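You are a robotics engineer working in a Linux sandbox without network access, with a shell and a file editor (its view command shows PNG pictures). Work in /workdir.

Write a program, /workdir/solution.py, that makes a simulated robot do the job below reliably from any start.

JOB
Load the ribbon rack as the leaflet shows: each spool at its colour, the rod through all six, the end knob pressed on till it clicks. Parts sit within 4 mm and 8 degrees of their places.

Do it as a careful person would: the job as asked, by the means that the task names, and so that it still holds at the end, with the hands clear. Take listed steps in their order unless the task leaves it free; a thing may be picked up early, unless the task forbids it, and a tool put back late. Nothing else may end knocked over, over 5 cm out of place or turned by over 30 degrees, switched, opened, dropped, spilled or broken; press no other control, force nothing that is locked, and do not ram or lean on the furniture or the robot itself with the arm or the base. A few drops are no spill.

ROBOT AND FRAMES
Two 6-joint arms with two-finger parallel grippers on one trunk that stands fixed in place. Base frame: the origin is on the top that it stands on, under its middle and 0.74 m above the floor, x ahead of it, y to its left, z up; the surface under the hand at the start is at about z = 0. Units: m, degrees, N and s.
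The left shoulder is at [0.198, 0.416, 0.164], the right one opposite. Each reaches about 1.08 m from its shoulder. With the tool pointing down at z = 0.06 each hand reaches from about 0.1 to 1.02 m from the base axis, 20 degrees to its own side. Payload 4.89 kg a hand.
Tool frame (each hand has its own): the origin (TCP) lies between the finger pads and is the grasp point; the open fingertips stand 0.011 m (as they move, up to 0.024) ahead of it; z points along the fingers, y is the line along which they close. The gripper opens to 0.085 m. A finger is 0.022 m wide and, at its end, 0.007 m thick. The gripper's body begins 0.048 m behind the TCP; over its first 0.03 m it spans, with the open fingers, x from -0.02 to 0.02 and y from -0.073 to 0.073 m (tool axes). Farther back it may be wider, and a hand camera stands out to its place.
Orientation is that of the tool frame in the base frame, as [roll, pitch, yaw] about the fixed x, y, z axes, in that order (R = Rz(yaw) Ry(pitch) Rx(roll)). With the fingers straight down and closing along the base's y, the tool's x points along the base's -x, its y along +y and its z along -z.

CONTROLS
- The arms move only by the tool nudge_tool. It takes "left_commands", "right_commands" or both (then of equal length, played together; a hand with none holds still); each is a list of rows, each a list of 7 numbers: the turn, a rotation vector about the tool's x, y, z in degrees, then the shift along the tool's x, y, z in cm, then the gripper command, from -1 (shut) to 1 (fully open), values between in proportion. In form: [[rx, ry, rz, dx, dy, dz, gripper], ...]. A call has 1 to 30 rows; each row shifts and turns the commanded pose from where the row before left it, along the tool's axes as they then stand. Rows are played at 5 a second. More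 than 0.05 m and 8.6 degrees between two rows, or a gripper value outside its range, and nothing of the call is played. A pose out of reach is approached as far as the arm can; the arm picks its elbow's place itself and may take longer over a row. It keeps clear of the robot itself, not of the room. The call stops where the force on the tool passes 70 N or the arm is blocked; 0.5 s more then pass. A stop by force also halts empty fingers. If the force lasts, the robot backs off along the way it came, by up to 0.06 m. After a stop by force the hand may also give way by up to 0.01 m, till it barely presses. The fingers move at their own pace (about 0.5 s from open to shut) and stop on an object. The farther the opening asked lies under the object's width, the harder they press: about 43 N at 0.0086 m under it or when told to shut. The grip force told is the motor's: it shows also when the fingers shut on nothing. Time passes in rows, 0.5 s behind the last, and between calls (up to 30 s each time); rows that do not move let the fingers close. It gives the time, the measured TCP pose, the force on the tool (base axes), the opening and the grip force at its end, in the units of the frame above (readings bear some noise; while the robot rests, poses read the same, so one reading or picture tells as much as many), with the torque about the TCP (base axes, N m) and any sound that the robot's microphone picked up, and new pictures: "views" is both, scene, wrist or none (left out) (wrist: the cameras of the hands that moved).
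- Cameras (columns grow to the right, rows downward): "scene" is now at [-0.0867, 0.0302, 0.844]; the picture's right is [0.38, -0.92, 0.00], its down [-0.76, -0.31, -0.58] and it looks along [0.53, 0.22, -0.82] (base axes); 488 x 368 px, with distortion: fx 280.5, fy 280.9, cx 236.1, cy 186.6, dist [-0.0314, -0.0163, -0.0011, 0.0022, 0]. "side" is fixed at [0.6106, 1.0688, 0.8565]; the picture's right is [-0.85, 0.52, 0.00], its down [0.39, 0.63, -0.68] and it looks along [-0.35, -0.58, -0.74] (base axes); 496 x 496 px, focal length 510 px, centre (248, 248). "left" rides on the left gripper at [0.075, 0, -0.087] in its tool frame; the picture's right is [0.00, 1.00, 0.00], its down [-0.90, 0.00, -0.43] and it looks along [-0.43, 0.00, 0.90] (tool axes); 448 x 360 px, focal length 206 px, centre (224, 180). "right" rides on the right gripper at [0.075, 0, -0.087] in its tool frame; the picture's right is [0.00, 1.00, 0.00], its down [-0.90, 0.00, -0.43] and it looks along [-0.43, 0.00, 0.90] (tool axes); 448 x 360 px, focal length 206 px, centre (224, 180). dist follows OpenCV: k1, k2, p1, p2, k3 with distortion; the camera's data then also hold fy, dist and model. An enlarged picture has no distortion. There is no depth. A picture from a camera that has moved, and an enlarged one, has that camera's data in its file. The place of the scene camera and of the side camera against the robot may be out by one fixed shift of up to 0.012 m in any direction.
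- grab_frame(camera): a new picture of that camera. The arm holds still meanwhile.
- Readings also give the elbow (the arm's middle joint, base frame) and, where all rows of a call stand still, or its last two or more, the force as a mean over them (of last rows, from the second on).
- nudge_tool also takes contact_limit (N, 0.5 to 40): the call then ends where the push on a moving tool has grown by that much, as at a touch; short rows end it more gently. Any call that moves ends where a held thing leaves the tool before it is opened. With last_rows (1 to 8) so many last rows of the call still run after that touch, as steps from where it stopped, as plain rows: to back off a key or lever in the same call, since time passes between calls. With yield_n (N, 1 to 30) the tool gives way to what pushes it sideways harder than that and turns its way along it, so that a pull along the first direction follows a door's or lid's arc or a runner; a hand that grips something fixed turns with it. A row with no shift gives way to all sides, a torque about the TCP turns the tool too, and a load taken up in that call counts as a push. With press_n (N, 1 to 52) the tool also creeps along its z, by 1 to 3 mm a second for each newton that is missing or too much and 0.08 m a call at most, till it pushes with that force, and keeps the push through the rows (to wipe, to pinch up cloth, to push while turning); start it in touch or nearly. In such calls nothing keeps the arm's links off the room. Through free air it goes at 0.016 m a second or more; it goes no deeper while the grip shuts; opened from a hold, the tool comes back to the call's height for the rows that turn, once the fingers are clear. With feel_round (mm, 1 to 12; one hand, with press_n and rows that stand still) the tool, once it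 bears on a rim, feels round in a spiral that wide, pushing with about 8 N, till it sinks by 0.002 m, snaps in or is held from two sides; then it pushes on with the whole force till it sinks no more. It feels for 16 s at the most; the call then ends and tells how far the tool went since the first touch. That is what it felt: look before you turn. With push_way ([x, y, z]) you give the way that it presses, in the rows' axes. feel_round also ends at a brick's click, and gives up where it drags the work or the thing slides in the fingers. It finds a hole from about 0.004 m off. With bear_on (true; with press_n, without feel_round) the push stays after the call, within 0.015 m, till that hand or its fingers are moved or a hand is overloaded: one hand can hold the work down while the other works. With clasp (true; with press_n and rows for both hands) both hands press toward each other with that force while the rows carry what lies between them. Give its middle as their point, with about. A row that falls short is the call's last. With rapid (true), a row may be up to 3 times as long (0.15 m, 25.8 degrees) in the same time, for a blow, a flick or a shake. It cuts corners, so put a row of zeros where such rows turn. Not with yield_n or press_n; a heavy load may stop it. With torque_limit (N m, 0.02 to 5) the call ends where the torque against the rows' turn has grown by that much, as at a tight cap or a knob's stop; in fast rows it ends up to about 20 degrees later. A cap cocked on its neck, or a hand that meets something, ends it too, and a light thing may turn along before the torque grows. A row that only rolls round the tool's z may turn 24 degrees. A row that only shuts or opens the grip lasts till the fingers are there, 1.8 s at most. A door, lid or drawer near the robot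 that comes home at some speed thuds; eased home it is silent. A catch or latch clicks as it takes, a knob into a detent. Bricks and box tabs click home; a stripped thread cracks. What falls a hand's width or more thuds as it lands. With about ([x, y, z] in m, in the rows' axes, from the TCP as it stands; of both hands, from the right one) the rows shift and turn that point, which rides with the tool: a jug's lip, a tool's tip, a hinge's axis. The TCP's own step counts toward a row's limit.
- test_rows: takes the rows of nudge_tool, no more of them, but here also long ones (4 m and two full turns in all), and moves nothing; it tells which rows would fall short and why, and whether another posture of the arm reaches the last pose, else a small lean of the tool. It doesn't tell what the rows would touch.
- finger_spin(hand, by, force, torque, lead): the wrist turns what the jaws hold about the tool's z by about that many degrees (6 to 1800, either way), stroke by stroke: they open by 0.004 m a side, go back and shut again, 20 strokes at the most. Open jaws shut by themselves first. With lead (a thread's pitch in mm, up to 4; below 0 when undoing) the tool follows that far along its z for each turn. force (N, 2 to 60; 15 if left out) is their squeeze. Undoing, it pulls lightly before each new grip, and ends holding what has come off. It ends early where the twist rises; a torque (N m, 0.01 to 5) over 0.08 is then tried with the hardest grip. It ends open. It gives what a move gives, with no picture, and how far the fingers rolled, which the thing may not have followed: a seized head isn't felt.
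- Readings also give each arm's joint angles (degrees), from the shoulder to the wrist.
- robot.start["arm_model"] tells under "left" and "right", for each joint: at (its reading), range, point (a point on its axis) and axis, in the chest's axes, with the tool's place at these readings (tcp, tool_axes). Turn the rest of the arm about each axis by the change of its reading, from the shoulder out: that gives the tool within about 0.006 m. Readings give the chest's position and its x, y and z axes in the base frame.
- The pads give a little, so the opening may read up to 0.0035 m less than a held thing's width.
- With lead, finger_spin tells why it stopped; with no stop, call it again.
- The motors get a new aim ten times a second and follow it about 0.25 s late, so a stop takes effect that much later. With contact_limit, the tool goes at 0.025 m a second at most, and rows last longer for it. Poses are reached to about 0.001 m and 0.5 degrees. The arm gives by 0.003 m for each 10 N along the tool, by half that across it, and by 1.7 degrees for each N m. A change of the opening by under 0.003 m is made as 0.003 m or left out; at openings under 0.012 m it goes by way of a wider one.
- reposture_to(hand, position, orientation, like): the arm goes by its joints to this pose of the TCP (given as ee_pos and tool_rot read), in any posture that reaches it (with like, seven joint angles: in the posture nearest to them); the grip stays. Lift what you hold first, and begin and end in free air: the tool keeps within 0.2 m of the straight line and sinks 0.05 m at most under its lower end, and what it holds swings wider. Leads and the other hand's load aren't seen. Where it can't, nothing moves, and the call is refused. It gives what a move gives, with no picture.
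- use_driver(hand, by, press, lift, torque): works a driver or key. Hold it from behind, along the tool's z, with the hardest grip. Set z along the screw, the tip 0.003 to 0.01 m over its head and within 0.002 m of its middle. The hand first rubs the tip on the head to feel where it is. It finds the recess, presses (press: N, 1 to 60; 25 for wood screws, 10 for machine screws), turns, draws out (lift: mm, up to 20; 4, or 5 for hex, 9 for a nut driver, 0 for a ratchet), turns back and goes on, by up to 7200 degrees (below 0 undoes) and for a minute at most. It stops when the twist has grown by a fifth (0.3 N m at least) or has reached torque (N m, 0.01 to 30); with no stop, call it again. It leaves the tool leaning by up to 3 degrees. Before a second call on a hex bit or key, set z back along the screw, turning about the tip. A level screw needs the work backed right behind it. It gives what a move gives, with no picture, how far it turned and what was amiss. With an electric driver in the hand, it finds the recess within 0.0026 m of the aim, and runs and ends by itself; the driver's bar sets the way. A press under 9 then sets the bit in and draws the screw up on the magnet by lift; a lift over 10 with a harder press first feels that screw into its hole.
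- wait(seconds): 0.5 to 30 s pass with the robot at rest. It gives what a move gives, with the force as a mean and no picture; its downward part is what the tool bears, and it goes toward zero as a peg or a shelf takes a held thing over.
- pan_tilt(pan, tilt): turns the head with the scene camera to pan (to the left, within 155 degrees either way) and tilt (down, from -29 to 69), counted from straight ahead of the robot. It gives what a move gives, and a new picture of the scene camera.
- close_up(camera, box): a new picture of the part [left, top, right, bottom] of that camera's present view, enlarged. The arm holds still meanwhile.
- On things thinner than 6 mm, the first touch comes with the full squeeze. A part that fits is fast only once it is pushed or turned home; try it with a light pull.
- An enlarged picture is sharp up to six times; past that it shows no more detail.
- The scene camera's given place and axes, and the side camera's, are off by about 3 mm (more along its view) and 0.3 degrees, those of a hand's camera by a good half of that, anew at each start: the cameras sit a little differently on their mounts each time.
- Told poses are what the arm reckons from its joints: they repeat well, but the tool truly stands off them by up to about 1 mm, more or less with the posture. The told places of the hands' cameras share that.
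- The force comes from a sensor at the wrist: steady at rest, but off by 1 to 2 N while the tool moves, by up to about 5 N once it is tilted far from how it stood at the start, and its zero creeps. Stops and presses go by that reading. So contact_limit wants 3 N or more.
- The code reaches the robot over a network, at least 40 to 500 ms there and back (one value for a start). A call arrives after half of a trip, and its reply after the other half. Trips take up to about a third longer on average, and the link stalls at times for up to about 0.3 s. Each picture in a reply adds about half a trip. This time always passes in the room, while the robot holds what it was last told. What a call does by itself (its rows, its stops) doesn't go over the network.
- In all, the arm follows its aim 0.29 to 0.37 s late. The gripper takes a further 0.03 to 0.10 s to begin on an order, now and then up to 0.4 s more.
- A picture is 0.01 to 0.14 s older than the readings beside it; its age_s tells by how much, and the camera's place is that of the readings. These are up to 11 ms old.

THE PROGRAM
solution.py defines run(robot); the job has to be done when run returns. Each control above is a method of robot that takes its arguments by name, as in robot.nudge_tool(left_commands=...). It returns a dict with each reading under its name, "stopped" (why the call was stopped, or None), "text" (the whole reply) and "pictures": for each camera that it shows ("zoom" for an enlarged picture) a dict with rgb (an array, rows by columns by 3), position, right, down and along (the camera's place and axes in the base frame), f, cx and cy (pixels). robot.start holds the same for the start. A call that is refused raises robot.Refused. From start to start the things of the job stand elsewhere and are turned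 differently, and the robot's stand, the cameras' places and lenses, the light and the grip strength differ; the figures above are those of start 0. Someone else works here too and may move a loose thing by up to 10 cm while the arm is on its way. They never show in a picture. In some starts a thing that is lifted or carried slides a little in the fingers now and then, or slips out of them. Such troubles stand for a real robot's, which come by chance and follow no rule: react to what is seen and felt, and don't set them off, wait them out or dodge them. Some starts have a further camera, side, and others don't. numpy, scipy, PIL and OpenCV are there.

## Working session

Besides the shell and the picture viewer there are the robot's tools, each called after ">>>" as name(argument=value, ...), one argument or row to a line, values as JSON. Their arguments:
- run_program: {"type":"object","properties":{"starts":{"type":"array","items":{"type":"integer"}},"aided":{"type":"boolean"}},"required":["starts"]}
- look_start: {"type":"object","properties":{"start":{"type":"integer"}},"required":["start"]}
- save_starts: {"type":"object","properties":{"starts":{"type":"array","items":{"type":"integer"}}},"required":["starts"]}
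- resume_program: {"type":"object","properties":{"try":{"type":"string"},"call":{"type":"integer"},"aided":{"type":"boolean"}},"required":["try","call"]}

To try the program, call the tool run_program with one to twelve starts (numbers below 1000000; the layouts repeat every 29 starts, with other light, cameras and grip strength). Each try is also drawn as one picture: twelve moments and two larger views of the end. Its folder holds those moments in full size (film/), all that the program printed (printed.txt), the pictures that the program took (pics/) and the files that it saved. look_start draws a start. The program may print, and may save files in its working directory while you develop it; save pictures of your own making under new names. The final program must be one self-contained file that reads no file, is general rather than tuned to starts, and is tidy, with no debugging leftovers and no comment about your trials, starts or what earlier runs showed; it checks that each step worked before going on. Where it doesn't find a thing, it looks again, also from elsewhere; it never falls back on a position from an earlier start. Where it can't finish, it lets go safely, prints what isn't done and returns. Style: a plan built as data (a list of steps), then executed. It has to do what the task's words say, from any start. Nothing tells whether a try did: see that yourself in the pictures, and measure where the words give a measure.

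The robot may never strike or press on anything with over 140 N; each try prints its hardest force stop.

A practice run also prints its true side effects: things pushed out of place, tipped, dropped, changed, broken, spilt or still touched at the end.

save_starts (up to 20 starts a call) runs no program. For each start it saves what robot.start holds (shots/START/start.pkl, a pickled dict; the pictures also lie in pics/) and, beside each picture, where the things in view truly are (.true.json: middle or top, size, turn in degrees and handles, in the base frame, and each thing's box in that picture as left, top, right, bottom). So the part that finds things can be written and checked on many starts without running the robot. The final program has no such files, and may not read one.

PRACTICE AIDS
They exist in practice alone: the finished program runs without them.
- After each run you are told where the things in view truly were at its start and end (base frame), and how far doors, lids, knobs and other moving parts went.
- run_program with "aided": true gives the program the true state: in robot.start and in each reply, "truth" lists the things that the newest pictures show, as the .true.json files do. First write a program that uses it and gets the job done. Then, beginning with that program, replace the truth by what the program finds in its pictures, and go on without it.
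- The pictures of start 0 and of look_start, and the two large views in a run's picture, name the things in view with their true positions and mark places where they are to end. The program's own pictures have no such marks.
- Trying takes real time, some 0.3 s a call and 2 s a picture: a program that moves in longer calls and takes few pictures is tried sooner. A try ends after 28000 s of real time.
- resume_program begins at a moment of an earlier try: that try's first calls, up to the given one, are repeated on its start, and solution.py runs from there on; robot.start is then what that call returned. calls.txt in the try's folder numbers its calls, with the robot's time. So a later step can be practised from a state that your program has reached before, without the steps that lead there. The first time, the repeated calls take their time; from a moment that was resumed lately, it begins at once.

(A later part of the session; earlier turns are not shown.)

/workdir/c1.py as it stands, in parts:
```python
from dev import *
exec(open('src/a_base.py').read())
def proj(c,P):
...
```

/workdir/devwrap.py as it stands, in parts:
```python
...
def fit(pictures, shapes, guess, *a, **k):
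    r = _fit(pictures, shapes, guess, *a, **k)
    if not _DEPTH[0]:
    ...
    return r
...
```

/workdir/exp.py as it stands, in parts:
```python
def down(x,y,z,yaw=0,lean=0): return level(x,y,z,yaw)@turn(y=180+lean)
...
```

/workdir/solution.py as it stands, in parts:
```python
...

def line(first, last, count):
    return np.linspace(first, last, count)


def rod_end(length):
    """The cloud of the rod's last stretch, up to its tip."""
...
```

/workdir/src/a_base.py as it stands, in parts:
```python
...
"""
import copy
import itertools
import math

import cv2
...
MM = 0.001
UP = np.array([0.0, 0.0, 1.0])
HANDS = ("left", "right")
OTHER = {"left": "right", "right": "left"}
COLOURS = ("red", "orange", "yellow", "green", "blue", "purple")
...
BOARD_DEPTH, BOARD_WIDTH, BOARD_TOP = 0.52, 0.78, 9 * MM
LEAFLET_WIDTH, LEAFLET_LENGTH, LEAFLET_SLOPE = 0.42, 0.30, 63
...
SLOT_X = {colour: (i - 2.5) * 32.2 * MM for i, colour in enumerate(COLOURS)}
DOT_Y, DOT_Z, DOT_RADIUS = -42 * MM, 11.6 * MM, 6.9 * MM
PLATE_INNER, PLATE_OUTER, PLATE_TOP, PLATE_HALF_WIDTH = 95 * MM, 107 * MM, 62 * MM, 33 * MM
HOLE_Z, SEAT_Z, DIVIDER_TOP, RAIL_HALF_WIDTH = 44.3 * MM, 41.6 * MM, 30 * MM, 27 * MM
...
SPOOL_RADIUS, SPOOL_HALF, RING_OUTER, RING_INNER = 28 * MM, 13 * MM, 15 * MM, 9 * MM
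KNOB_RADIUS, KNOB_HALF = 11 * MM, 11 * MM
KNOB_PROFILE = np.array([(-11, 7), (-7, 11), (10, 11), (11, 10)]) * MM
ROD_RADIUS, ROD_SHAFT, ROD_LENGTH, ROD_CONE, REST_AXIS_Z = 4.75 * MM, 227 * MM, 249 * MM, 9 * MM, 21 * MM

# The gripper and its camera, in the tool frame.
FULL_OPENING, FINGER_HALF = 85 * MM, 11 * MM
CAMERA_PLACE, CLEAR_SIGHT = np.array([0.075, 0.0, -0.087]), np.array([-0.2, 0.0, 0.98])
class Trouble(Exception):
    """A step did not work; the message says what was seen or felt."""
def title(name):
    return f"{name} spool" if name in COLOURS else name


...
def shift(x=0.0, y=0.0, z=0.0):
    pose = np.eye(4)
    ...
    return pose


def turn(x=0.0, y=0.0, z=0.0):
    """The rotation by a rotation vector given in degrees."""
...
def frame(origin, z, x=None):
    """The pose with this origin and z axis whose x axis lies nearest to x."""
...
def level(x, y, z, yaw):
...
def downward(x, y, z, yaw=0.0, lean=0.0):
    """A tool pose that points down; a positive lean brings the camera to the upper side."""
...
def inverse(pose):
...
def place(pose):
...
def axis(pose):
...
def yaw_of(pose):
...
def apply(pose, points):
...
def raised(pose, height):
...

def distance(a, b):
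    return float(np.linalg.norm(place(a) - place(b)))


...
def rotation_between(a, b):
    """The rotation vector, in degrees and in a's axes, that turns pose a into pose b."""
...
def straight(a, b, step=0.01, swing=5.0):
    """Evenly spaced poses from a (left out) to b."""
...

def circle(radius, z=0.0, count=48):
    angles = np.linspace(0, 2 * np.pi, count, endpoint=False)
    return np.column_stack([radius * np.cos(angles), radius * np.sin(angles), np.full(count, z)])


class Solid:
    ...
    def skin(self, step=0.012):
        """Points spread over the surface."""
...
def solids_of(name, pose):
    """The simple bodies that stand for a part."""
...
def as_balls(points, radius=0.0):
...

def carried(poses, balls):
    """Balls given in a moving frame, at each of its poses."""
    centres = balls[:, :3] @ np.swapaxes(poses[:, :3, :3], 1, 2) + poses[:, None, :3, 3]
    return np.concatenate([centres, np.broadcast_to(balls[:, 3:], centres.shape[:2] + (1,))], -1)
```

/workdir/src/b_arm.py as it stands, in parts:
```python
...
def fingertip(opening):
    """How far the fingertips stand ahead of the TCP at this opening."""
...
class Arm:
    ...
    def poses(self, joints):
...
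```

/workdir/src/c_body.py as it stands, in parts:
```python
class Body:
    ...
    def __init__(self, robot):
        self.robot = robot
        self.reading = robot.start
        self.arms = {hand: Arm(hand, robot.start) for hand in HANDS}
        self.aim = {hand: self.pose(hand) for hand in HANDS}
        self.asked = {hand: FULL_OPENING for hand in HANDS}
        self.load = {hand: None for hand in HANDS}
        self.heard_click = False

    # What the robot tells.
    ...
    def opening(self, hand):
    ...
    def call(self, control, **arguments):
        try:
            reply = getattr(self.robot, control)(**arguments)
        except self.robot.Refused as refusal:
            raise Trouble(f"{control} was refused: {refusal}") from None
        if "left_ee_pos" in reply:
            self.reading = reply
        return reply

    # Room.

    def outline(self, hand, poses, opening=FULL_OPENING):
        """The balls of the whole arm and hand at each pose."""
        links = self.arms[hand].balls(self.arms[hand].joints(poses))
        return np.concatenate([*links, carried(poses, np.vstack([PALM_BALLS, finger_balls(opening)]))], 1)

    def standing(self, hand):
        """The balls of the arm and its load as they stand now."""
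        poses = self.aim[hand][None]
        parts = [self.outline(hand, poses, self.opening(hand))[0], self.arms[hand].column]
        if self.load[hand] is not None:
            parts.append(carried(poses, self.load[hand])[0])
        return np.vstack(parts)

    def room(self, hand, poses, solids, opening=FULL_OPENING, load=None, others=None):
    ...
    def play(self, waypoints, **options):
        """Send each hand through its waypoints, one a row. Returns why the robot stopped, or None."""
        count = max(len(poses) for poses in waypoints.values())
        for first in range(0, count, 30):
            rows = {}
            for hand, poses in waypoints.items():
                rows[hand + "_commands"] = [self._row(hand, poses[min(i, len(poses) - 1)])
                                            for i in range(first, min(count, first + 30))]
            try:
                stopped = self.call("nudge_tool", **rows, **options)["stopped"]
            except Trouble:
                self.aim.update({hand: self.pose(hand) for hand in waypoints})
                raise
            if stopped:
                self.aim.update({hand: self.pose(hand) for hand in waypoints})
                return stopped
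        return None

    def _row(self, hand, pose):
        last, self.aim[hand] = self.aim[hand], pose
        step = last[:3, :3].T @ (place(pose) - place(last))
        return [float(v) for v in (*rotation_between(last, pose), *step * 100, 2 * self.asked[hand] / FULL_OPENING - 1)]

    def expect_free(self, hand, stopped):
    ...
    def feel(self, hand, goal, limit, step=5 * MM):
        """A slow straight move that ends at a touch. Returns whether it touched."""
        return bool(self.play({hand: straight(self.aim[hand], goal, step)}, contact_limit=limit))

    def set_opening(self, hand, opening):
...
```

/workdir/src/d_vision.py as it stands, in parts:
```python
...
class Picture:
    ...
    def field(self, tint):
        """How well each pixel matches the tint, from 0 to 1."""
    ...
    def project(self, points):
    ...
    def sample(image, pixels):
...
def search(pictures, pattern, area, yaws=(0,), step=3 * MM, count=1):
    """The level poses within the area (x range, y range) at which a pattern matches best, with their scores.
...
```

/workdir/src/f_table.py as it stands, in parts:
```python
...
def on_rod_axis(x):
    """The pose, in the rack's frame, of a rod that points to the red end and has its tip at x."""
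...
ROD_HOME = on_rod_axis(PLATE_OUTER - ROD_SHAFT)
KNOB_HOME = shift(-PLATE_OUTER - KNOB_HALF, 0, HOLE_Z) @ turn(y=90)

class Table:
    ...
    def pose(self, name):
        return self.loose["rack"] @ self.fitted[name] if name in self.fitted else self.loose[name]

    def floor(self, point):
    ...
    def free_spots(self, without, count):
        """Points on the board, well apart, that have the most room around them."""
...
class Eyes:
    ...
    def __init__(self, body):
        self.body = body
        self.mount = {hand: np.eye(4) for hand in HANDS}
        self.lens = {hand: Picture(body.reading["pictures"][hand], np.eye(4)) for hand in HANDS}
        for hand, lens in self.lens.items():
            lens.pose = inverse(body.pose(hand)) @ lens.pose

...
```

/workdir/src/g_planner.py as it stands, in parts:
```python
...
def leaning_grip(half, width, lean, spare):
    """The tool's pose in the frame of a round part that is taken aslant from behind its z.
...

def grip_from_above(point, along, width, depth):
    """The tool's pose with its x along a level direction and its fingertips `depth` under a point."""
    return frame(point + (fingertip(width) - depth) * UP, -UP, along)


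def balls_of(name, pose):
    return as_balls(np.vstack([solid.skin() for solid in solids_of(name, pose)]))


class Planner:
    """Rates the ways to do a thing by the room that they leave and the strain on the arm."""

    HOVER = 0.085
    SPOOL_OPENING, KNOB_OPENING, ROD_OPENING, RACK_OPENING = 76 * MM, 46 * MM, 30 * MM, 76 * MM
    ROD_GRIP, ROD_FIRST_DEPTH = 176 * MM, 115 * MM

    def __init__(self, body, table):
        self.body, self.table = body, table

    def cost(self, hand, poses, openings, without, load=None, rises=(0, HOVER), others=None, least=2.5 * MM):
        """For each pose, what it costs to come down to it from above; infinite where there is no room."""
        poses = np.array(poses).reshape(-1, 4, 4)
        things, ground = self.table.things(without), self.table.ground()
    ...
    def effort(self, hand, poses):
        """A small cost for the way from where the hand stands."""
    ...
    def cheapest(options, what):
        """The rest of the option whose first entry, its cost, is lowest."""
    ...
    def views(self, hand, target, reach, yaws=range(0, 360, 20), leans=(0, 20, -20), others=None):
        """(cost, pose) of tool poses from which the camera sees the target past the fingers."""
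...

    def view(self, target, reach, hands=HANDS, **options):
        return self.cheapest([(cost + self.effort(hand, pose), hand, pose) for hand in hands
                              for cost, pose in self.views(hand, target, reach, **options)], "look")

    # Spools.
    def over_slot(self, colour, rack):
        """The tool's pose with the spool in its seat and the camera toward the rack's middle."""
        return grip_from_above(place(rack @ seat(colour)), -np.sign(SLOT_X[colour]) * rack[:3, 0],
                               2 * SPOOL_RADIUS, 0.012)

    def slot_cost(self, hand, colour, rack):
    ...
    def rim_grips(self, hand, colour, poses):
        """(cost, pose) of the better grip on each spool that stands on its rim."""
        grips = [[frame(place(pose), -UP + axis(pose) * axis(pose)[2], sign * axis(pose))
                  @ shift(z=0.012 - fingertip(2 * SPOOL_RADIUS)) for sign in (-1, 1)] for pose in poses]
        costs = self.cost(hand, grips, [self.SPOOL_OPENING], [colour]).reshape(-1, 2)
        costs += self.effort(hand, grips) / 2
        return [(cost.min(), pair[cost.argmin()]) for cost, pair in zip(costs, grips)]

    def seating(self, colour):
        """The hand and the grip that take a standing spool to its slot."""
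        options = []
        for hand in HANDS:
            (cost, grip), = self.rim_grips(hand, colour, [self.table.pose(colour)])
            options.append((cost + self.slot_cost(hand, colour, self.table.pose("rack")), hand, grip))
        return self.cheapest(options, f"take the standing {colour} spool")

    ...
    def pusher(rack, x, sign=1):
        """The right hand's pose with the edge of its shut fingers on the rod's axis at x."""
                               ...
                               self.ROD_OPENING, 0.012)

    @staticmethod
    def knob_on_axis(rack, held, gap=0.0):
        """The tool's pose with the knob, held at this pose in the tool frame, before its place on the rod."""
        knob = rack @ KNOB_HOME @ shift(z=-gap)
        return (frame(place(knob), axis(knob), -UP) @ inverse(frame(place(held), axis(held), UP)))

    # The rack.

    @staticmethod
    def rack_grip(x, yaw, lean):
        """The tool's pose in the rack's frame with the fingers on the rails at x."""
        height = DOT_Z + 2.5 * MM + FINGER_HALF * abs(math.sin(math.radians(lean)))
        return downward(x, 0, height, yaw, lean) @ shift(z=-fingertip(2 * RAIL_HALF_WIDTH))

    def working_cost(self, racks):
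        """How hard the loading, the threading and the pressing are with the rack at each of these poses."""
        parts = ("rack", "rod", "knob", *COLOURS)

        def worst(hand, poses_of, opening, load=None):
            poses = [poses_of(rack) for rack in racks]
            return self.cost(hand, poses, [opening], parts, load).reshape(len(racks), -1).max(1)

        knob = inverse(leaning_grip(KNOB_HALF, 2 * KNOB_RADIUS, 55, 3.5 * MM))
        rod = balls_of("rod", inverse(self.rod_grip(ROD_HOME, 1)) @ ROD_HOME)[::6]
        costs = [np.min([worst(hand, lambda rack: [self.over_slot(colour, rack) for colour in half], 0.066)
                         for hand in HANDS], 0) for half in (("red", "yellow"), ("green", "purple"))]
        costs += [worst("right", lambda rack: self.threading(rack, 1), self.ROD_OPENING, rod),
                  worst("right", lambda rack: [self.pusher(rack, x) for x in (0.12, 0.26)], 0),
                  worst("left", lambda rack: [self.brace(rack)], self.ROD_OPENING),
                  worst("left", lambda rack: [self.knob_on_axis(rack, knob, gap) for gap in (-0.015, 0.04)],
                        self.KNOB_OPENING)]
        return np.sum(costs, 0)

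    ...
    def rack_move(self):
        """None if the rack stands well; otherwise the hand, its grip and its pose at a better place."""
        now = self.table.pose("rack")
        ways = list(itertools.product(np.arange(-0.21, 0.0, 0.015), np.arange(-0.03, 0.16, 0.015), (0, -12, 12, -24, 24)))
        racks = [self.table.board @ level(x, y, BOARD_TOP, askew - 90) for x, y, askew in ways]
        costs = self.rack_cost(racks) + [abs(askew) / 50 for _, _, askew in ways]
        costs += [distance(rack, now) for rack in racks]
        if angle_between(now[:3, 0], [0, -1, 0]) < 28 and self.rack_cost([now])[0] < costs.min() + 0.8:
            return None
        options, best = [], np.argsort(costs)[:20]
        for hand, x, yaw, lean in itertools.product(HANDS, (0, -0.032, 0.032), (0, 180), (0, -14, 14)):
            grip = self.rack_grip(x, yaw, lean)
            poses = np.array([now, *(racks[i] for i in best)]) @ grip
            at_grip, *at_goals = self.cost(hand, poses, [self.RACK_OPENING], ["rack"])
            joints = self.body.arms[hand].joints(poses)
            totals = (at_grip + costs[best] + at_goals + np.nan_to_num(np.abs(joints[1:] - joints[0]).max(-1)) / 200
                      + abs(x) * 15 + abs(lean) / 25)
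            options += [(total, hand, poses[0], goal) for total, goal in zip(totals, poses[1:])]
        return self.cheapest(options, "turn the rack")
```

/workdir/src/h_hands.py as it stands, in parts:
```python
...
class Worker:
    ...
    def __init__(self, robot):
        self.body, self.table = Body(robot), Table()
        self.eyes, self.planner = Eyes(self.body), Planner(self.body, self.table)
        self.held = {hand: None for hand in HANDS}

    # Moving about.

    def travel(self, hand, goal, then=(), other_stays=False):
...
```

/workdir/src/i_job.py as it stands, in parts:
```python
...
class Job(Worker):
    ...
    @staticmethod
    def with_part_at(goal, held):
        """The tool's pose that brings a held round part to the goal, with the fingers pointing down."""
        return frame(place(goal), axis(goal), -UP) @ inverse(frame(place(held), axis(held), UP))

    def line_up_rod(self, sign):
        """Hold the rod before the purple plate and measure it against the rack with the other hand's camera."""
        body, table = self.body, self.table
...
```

View /workdir/v/a.png

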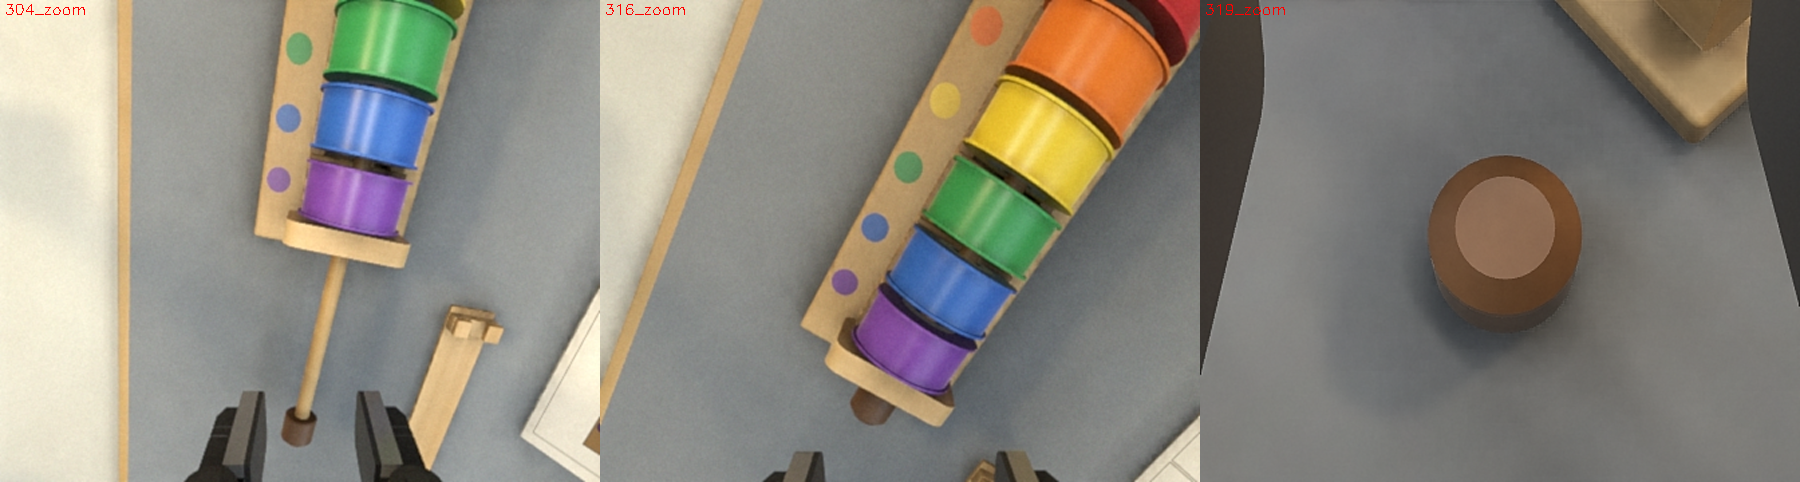

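```bash
cd /workdir && cp -r src src_v1 && python3 - <<'EOF'
import re
def sub(path, old, new, count=1):
    s = open(path).read()
    assert old in s, (path, old)
    open(path, "w").write(s.replace(old, new) if count == 0 else s.replace(old, new, count))

# ---- base
sub("src/a_base.py", "import copy\nimport itertools\nimport math\n", "import collections\nimport copy\nimport itertools\nimport math\nimport re\n")
sub("src/a_base.py", "# The gripper and its camera", '''# The width at which each part is gripped, and how far the fingers open for it.
WIDTH = {"rack": 2 * RAIL_HALF_WIDTH, "rod": 2 * ROD_RADIUS, "knob": 2 * KNOB_RADIUS,
         **dict.fromkeys(COLOURS, 2 * SPOOL_RADIUS)}
OPENING = {"rack": 76 * MM, "rod": 30 * MM, "knob": 46 * MM, **dict.fromkeys(COLOURS, 76 * MM)}

# The gripper and its camera''')
sub("src/a_base.py", '''def distance(a, b):''', '''def moved(pose, vector):
    return shift(*vector) @ pose


def distance(a, b):''')
sub("src/a_base.py", '''def circle(radius''', '''def line(first, last, count):
    return np.linspace(first, last, count)


def circle(radius''')
sub("src/e_finders.py", '''def line(first, last, count):
    return np.linspace(first, last, count)


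''', "")
sub("src/g_planner.py", '''def balls_of(name, pose):
    return as_balls(np.vstack([solid.skin() for solid in solids_of(name, pose)]))


''', "")
sub("src/a_base.py", '''def carried(poses''', '''def balls_of(name, pose):
    return as_balls(np.vstack([solid.skin() for solid in solids_of(name, pose)]))


def carried(poses''')

# ---- body
sub("src/c_body.py", '''        self.load = {hand: None for hand in HANDS}
        self.heard_click = False
''', '''        self.held = {hand: None for hand in HANDS}
        self.load = {hand: None for hand in HANDS}
        self.clicked = False
''')
sub("src/c_body.py", '''            self.reading = reply
        return reply
''', '''            self.reading = reply
        self.clicked |= bool(re.search(r"heard:.*(snap|click)", reply["text"]))
        return reply

    def hold(self, hand, name, pose):
        """Note that the hand holds a part at this pose in its tool frame."""
        self.held[hand], self.load[hand] = (name, pose), balls_of(name, pose)

    def forget(self, hand):
        self.held[hand] = self.load[hand] = None

    def check_grips(self):
        for hand in HANDS:
            name, _ = self.held[hand] or (None, None)
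            if name and self.opening(hand) < 4 * MM:
                self.forget(hand)
                raise Trouble(f"the {title(name)} has slipped out of the fingers")
''')
sub("src/c_body.py", '''            if stopped:
                self.aim.update({hand: self.pose(hand) for hand in waypoints})
                return stopped
        return None
''', '''            if stopped:
                self.aim.update({hand: self.pose(hand) for hand in waypoints})
            self.check_grips()
            if stopped:
                return stopped
        return None
''')
sub("src/c_body.py", '''        return bool(self.play({hand: straight(self.aim[hand], goal, step)}, contact_limit=limit))
''', '''        stopped = self.play({hand: straight(self.aim[hand], goal, step)}, contact_limit=limit)
        if stopped and "force" not in stopped:
            raise Trouble(f"the {hand} hand was stopped on its way: {stopped}")
        return bool(stopped)
''')
sub("src/c_body.py", '''        return [float(v) for v in (*rotation_between(last, pose), *step * 100, 2 * self.asked[hand] / FULL_OPENING - 1)]
''', '''        grip = 2 * self.asked[hand] / FULL_OPENING - 1
        return [float(v) for v in (*rotation_between(last, pose), *step * 100, grip)]
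''')
EOF
cat > src/e_finders.py <<'EOF'


# ---------------------------------------------------------------- finding the parts

def rod_end(length):
    """The cloud of the rod's last stretch, up to its tip."""
    return np.vstack([circle(ROD_RADIUS, -length, 24), circle(ROD_RADIUS, -ROD_CONE, 24), circle(2 * MM, 0, 24)])


def shapes_of(name, count=None):
    """The outlines, or the first few of them, that a part shows to a camera at a point of its frame."""
    def spool(camera):
        body = np.vstack([circle(SPOOL_RADIUS, z) for z in (-SPOOL_HALF, SPOOL_HALF)])
        face = math.copysign(SPOOL_HALF, camera[2])
        rings = [(name, -1, circle(RING_OUTER, face)), (name, 1, circle(RING_INNER, face))]
        return [(name, 1, body)] + (rings if abs(camera[2]) - SPOOL_HALF > 0.25 * np.linalg.norm(camera) else [])

    def knob(_):
        return [("brown", 1, np.vstack([circle(radius, z) for z, radius in KNOB_PROFILE]))]

    def rod(_):
        head = np.vstack([circle(radius, z - ROD_SHAFT - KNOB_HALF) for z, radius in KNOB_PROFILE])
        return [("brown", 1, head), ("wood", 1, rod_end(0.024))]

    def rack(_):
        return [(colour, 1, circle(DOT_RADIUS, DOT_Z) + [SLOT_X[colour], DOT_Y, 0]) for colour in COLOURS]

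    shapes = {"knob": knob, "rod": rod, "rack": rack}.get(name, spool)
    return lambda camera: shapes(camera)[:count]


def find_board(pictures):
    """The board's pose on the table, told by its wooden trim, or None."""
    def trim(inset):
        front, side = inset - BOARD_DEPTH / 2, BOARD_WIDTH / 2 - inset
        return np.vstack([line((front, -side, BOARD_TOP), (front, side, BOARD_TOP), 30)]
                         + [line((front, y, BOARD_TOP), (0.05, y, BOARD_TOP), 15) for y in (-side, side)])

    pattern = [("wood", 1, trim(4 * MM)), ("wood", -0.5, trim(0.02)), ("wood", -0.5, trim(-0.012))]
    (pose, score), = search(pictures, pattern, ((0.25, 0.65), (-0.7, 0.7)), np.arange(-12, 12.1, 0.75), 4 * MM)
    return pose if score > 0.3 else None


def find_leaflet(pictures, board):
    """The pose of the middle of the leaflet's front edge, or None."""
    half = LEAFLET_WIDTH / 2
    inside, before = (line((x, -half, BOARD_TOP), (x, half, BOARD_TOP), 40) for x in (6 * MM, -6 * MM))
    beside = np.vstack([line((6 * MM, s * (half + 0.01), BOARD_TOP), (6 * MM, s * (half + 0.06), BOARD_TOP), 5)
                        for s in (-1, 1)])
    x, y, _ = place(board)
    (pose, score), = search(pictures, [("paper", 1, inside), ("paper", -1, before), ("paper", -0.3, beside)],
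                            ((x - 0.1, x + 0.2), (y - 0.15, y + 0.15)), yaw_of(board) + np.arange(-9, 9.1, 1.5))
    return pose if score > 0.15 else None


def find_rack(pictures, area):
    """The rack's pose, told by its six dots, or None."""
    pattern = []
    for colour in COLOURS:
        dot = [SLOT_X[colour], DOT_Y, BOARD_TOP + DOT_Z]
        pattern += [(colour, 1, circle(3 * MM, 0, 3) + dot), (colour, -1, circle(0.014, 0, 4) + dot)]
    (guess, score), = search(pictures, pattern, area, np.arange(-180, 180, 3))
    if score < 2:
        return None
    pose, found, _ = fit(pictures, shapes_of("rack"), raised(guess, BOARD_TOP), (0.01, 0.01, 0, 0, 0, 5), 5 * MM)
    return pose if np.sum(np.greater(found, 0.6)) >= 3 else None


def find_rod(pictures, area):
    """The pose of the rod on its rest, on the board or aslant on something, or None."""
    height = BOARD_TOP + 0.016
    head = [KNOB_HALF - ROD_LENGTH / 2, 0, height]
    shaft = line((0.035 - ROD_LENGTH / 2, 0, height), (ROD_LENGTH / 2 - 0.012, 0, height), 12)
    beside = np.vstack([shaft + [0, s * 0.03, 0] for s in (-1, 1)])
    pattern = [("brown", 1, circle(6 * MM, 0, 6) + head), ("wood", 1, shaft), ("wood", -0.5, beside)]
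    (middle, score), = search(pictures, pattern, area, np.arange(-180, 180, 2))
    if score < 1.1:
        return None
    best, best_score = None, 0.35
    for tip, slope, sink, tip_over in ((REST_AXIS_Z, 0, 2 * MM, 0), (ROD_RADIUS, 1.5, 2 * MM, 0), (0.02, 0, 0.015, 8)):
        guess = middle @ shift(ROD_LENGTH / 2, 0, BOARD_TOP + tip) @ turn(y=90 + slope)
        pose, found, _ = fit(pictures, shapes_of("rod"), guess, (0.01, 0.01, sink, 0, tip_over, 3), axes=middle[:3, :3])
        if np.mean(found) > best_score:
            best, best_score = pose, np.mean(found) + 0.1
    return best


def find_on_axis(name, pictures, poses, rack):
    """The pose of the knob, or of the rod told by its head, among poses along the rack's axis, or None."""
    best, best_score = None, 0.45
    for guess in poses:
        pose, found, _ = fit(pictures, shapes_of(name, 1), guess, (8 * MM, 2 * MM, MM, 0, 0, 0), axes=rack[:3, :3])
        if np.mean(found) > best_score:
            best, best_score = pose, np.mean(found)
    return best


def find_round(name, pictures, area, floor, taken=(), hint=None):
    """The pose of a spool or of the knob, away from the taken points, or None.

    It is sought on a face and on its side, on what `floor` gives as the height under a point.
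    Failing that, it is sought near the hint and then perched on something, at any slant.
    """
    radius, half, tint = (KNOB_RADIUS, KNOB_HALF, "brown") if name == "knob" else (SPOOL_RADIUS, SPOOL_HALF, name)
    height, lean = BOARD_TOP + 1.5 * half, 0 if name == "knob" else 8
    pattern = [(tint, 1, circle(0.65 * radius, height, 12)), (tint, -1, circle(1.7 * radius, height, 12))]
    seeds = [place(seed) for seed, match in search(pictures, pattern, area, count=4) if match > 0.25]

    def resting():
        for x, y, z in seeds:
            under = floor((x, y, z))
            yield shift(x, y, under + half) @ turn(x=180), (0.02, 0.02, lean * 0.3 * MM, lean, lean, 0)
            for yaw in range(0, 360 if name == "knob" else 180, 45):
                yield level(x, y, under + radius, yaw) @ turn(y=90), (0.02, 0.02, 0, 0, 0, 20)

    def perched():
        if hint is not None:
            yield hint, (0.01, 0.01, 5 * MM, 10, 10, 10)
        slants = [(0, 180)] + list(itertools.product(range(0, 360, 60), (140, 100)))
        for seed, picture, rise in itertools.product(seeds[:2], pictures, (0.01, 0.05)):
            seen = seed + height * UP
            if picture.sample(picture.field(tint), picture.project(seen + circle(0.65 * radius))[None]).mean() > 0.4:
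                centre = seen + (place(picture.pose) - seen) * rise / (picture.pose[2, 3] - height)
                yield from ((level(*centre, yaw) @ turn(y=pitch), (0.02, 0.02, 0.02, 25, 25, 25))
                            for yaw, pitch in slants)

    best, best_score = None, 0.6
    for guesses, bonus in ((resting, 0.0), (perched, -0.1)):
        for guess, freedom in guesses() if best_score < 0.8 else ():
            pose, found, _ = fit(pictures, shapes_of(name), guess, freedom, 0.5 * radius)
            score = np.mean(found) + 0.05 * abs(axis(pose)[2]) + bonus
            if score > best_score and all(math.dist(place(pose), point) > 0.02 for point in taken):
                best, best_score = pose, score
            if best_score > 0.93 + bonus:
                return best
    return best
EOF
python3 - <<'EOF'
def sub(path, old, new, count=1):
    s = open(path).read()
    assert old in s, (path, old)
    open(path, "w").write(s.replace(old, new) if count == 0 else s.replace(old, new, count))
P="/workdir/src/f_table.py"
sub(P, '''        return self.loose["rack"] @ self.fitted[name] if name in self.fitted else self.loose[name]
''', '''        if name in self.fitted:
            return self.loose["rack"] @ self.fitted[name]
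        if name not in self.loose:
            raise Trouble(f"the {title(name)} is not to be seen")
        return self.loose[name]

    def rod_out(self):
        """How far the rod still has to go in."""
        return place(self.fitted["rod"])[0] - place(ROD_HOME)[0] if "rod" in self.fitted else np.inf
''')
sub(P, '''KNOB_HOME =''', '''ROD_HEAD = shift(z=KNOB_HALF - ROD_LENGTH)
KNOB_HOME =''')
sub(P, '''        self.mount = {hand: np.eye(4) for hand in HANDS}
''', '''        self.mount, self.checked = {hand: np.eye(4) for hand in HANDS}, set()
''')
P="/workdir/src/g_planner.py"
sub(P, '''    SPOOL_OPENING, KNOB_OPENING, ROD_OPENING, RACK_OPENING = 76 * MM, 46 * MM, 30 * MM, 76 * MM
''', '')
sub(P, '''class Planner:''', '''def with_part_at(goal, held):
    """The tool's pose that brings a round part, held at this pose, to the goal, with the fingers pointing down."""
    return frame(place(goal), axis(goal), -UP) @ inverse(frame(place(held), axis(held), UP))


class Planner:''')
sub(P, '''    def view(self, target, reach, hands=HANDS, **options):
        return self.cheapest([(cost + self.effort(hand, pose), hand, pose) for hand in hands
                              for cost, pose in self.views(hand, target, reach, **options)], "look")
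''', '''    def view(self, target, reach, hands=HANDS, dislike=lambda camera: 0, **options):
        """The hand and the pose for a view; `dislike` adds a cost for the camera's place."""
        return self.cheapest([(cost + self.effort(hand, pose) + dislike(apply(pose, CAMERA_PLACE)), hand, pose)
                              for hand in hands for cost, pose in self.views(hand, target, reach, **options)], "look")
''')
sub(P, "[self.SPOOL_OPENING], [colour]).reshape(-1, 2)", "[OPENING[colour]], [colour]).reshape(-1, 2)")
s = open(P).read()
a, b = s.index("    def seating(self"), s.index("    # The rack.")
s = s[:a] + '''    def seatings(self, colour):
        """(cost, hand, grip) of the ways to take the spool straight to its slot; none unless it stands on its rim."""
        spool, rack = self.table.pose(colour), self.table.pose("rack")
        options = [(cost + self.slot_cost(hand, colour, rack), hand, grip) for hand in HANDS
                   for cost, grip in self.rim_grips(hand, colour, [spool]) if abs(axis(spool)[2]) < 0.3]
        return [option for option in options if np.isfinite(option[0])]

    def leaning_grips(self, hand, name, lean, ends=(0, 180)):
        """(cost, pose) of the best grip with this lean on a spool or the knob, from behind it or from either end."""
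        half, pose = KNOB_HALF if name == "knob" else SPOOL_HALF, self.table.pose(name)
        ways = list(itertools.product(ends, range(0, 360, 12), (3.5 * MM, 6.5 * MM)))
        grips = np.array([pose @ turn(x=end) @ turn(z=spin) @ leaning_grip(half, WIDTH[name], lean, spare)
                          for end, spin, spare in ways])
        cost = self.cost(hand, grips, [WIDTH[name], OPENING[name]], [name]) + self.effort(hand, grips)
        cost += [60 * spare for _, _, spare in ways]
        return cost.min(), grips[cost.argmin()]

    def standing_up(self, name):
        """The hand, its grip on a spool or the knob, and the tool's pose with that set on its rim at a free spot."""
        spots, part = self.table.free_spots([name], 10), self.table.pose(name)
        ways = [(spot + WIDTH[name] / 2 * UP, room, yaw) for spot, room in spots for yaw in range(0, 360, 30)]
        if not ways:
            raise Trouble("there is no free spot on the board")
        onward = self.onward_costs(name, [level(*centre, yaw) @ turn(y=90) for centre, _, yaw in ways])
        spot_cost = np.array([2 * math.exp(-room / 0.05) + math.dist(centre, place(part)) for centre, room, _ in ways])
        options = []
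        for hand, lean in itertools.product(HANDS, (55, 45, 35, 65, 25, -25, -35, -45)):
            cost, grip = self.leaning_grips(hand, name, lean)
            if np.isfinite(cost):
                held = place(inverse(grip) @ part)
                downs = np.array([downward(*centre, yaw, lean - math.copysign(90, lean)) @ shift(*-held)
                                  for centre, _, yaw in ways])
                joints = self.body.arms[hand].joints
                costs = (self.cost(hand, downs, [OPENING[name]], [name]) + spot_cost
                         + np.minimum(onward[hand], onward[OTHER[hand]] + 0.5)
                         + np.nan_to_num(np.abs(joints(downs) - joints(grip)).max(-1)) / 300)
                options.append((cost + costs.min() + abs(lean - 50) / 150, hand, grip, downs[costs.argmin()]))
        return self.cheapest(options, f"stand the {title(name)} on its rim")

    def onward_costs(self, name, stands):
        """For each hand, the costs of fitting a part that stands on its rim at each of these poses."""
        if name in COLOURS:
            return {hand: np.array([cost for cost, _ in self.rim_grips(hand, name, stands)])
                    + self.slot_cost(hand, name, self.table.pose("rack")) for hand in HANDS}
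        grips = [[stand @ turn(x=end) @ turn(z=180) @ KNOB_GRIP for end in (0, 180)] for stand in stands]
        costs = self.cost("left", grips, [OPENING[name]], [name]).reshape(-1, 2).max(1)
        return {"left": costs, "right": costs + np.inf}

    # The rod and the knob.

    def rod_grip(self, rod, sign):
        point = place(rod @ shift(z=-self.ROD_GRIP))
        return grip_from_above(point, sign * axis(rod), WIDTH["rod"], min(8 * MM, point[2] - BOARD_TOP - 2.5 * MM))

    @staticmethod
    def head_grip(rod):
        return grip_from_above(place(rod @ ROD_HEAD @ shift(z=-4 * MM)), axis(rod), WIDTH["knob"], 0.01)

    def threading(self, rack, sign):
        """The right hand's poses with the rod before the purple plate and part way in."""
        return [self.rod_grip(rack @ on_rod_axis(PLATE_OUTER - depth), sign) for depth in (-0.02, self.ROD_FIRST_DEPTH)]

    @staticmethod
    def backstop(rack, x):
        """The right hand's pose with the edge of its shut fingers on the rod's axis at x."""
        return grip_from_above(apply(rack, [x + FINGER_HALF, 0, HOLE_Z]), -rack[:3, 0], 0, 0.013)

    @staticmethod
    def brace(rack):
        """The left hand's pose with the edges of its open fingers on the red plate."""
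        return grip_from_above(apply(rack, [-PLATE_OUTER - FINGER_HALF, 0, HOLE_Z]), rack[:3, 0], OPENING["rod"], 0.012)

    def knob_grips(self):
        """(cost, pose) of the left hand's grips from which the knob can go onto the rod."""
        options = [(cost + abs(lean - 55) / 30, grip) for lean in (55, 48, 62)
                   for cost, grip in [self.leaning_grips("left", "knob", lean, ends=[0])]]
        return [option for option in options if np.isfinite(option[0])]

''' + s[b:]
open(P, "w").write(s)
sub(P, '''def grip_from_above(''', '''KNOB_GRIP = leaning_grip(KNOB_HALF, WIDTH["knob"], 55, 3.5 * MM)


def grip_from_above(''')
sub(P, '''        knob = inverse(leaning_grip(KNOB_HALF, 2 * KNOB_RADIUS, 55, 3.5 * MM))
''', '')
sub(P, '''self.threading(rack, 1), self.ROD_OPENING, rod),
                  worst("right", lambda rack: [self.pusher(rack, x) for x in (0.12, 0.26)], 0),
                  worst("left", lambda rack: [self.brace(rack)], self.ROD_OPENING),
                  worst("left", lambda rack: [self.knob_on_axis(rack, knob, gap) for gap in (-0.015, 0.04)],
                        self.KNOB_OPENING)]''', '''self.threading(rack, 1), OPENING["rod"], rod),
                  worst("right", lambda rack: [self.backstop(rack, x) for x in (0.12, 0.26)], 0),
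                  worst("left", lambda rack: [self.brace(rack)], OPENING["rod"]),
                  worst("left", lambda rack: [with_part_at(rack @ KNOB_HOME @ shift(z=z), inverse(KNOB_GRIP))
                                              for z in (0.015, -0.04)], OPENING["knob"])]''')
sub(P, "[self.RACK_OPENING]", '[OPENING["rack"]]')
sub(P, '''        ways = list(itertools.product(np.arange(-0.21, 0.0, 0.015), np.arange(-0.03, 0.16, 0.015), (0, -12, 12, -24, 24)))
''', '''        xs, ys = np.arange(-0.21, 0.0, 0.015), np.arange(-0.03, 0.16, 0.015)
        ways = list(itertools.product(xs, ys, (0, -12, 12, -24, 24)))
''')
sub(P, "2 * SPOOL_RADIUS, 0.012)", "WIDTH[colour], 0.012)")
sub(P, "fingertip(2 * SPOOL_RADIUS)", "fingertip(WIDTH[colour])")
sub(P, "fingertip(2 * RAIL_HALF_WIDTH)", 'fingertip(WIDTH["rack"])')
EOF
```

```text
(no output)
```

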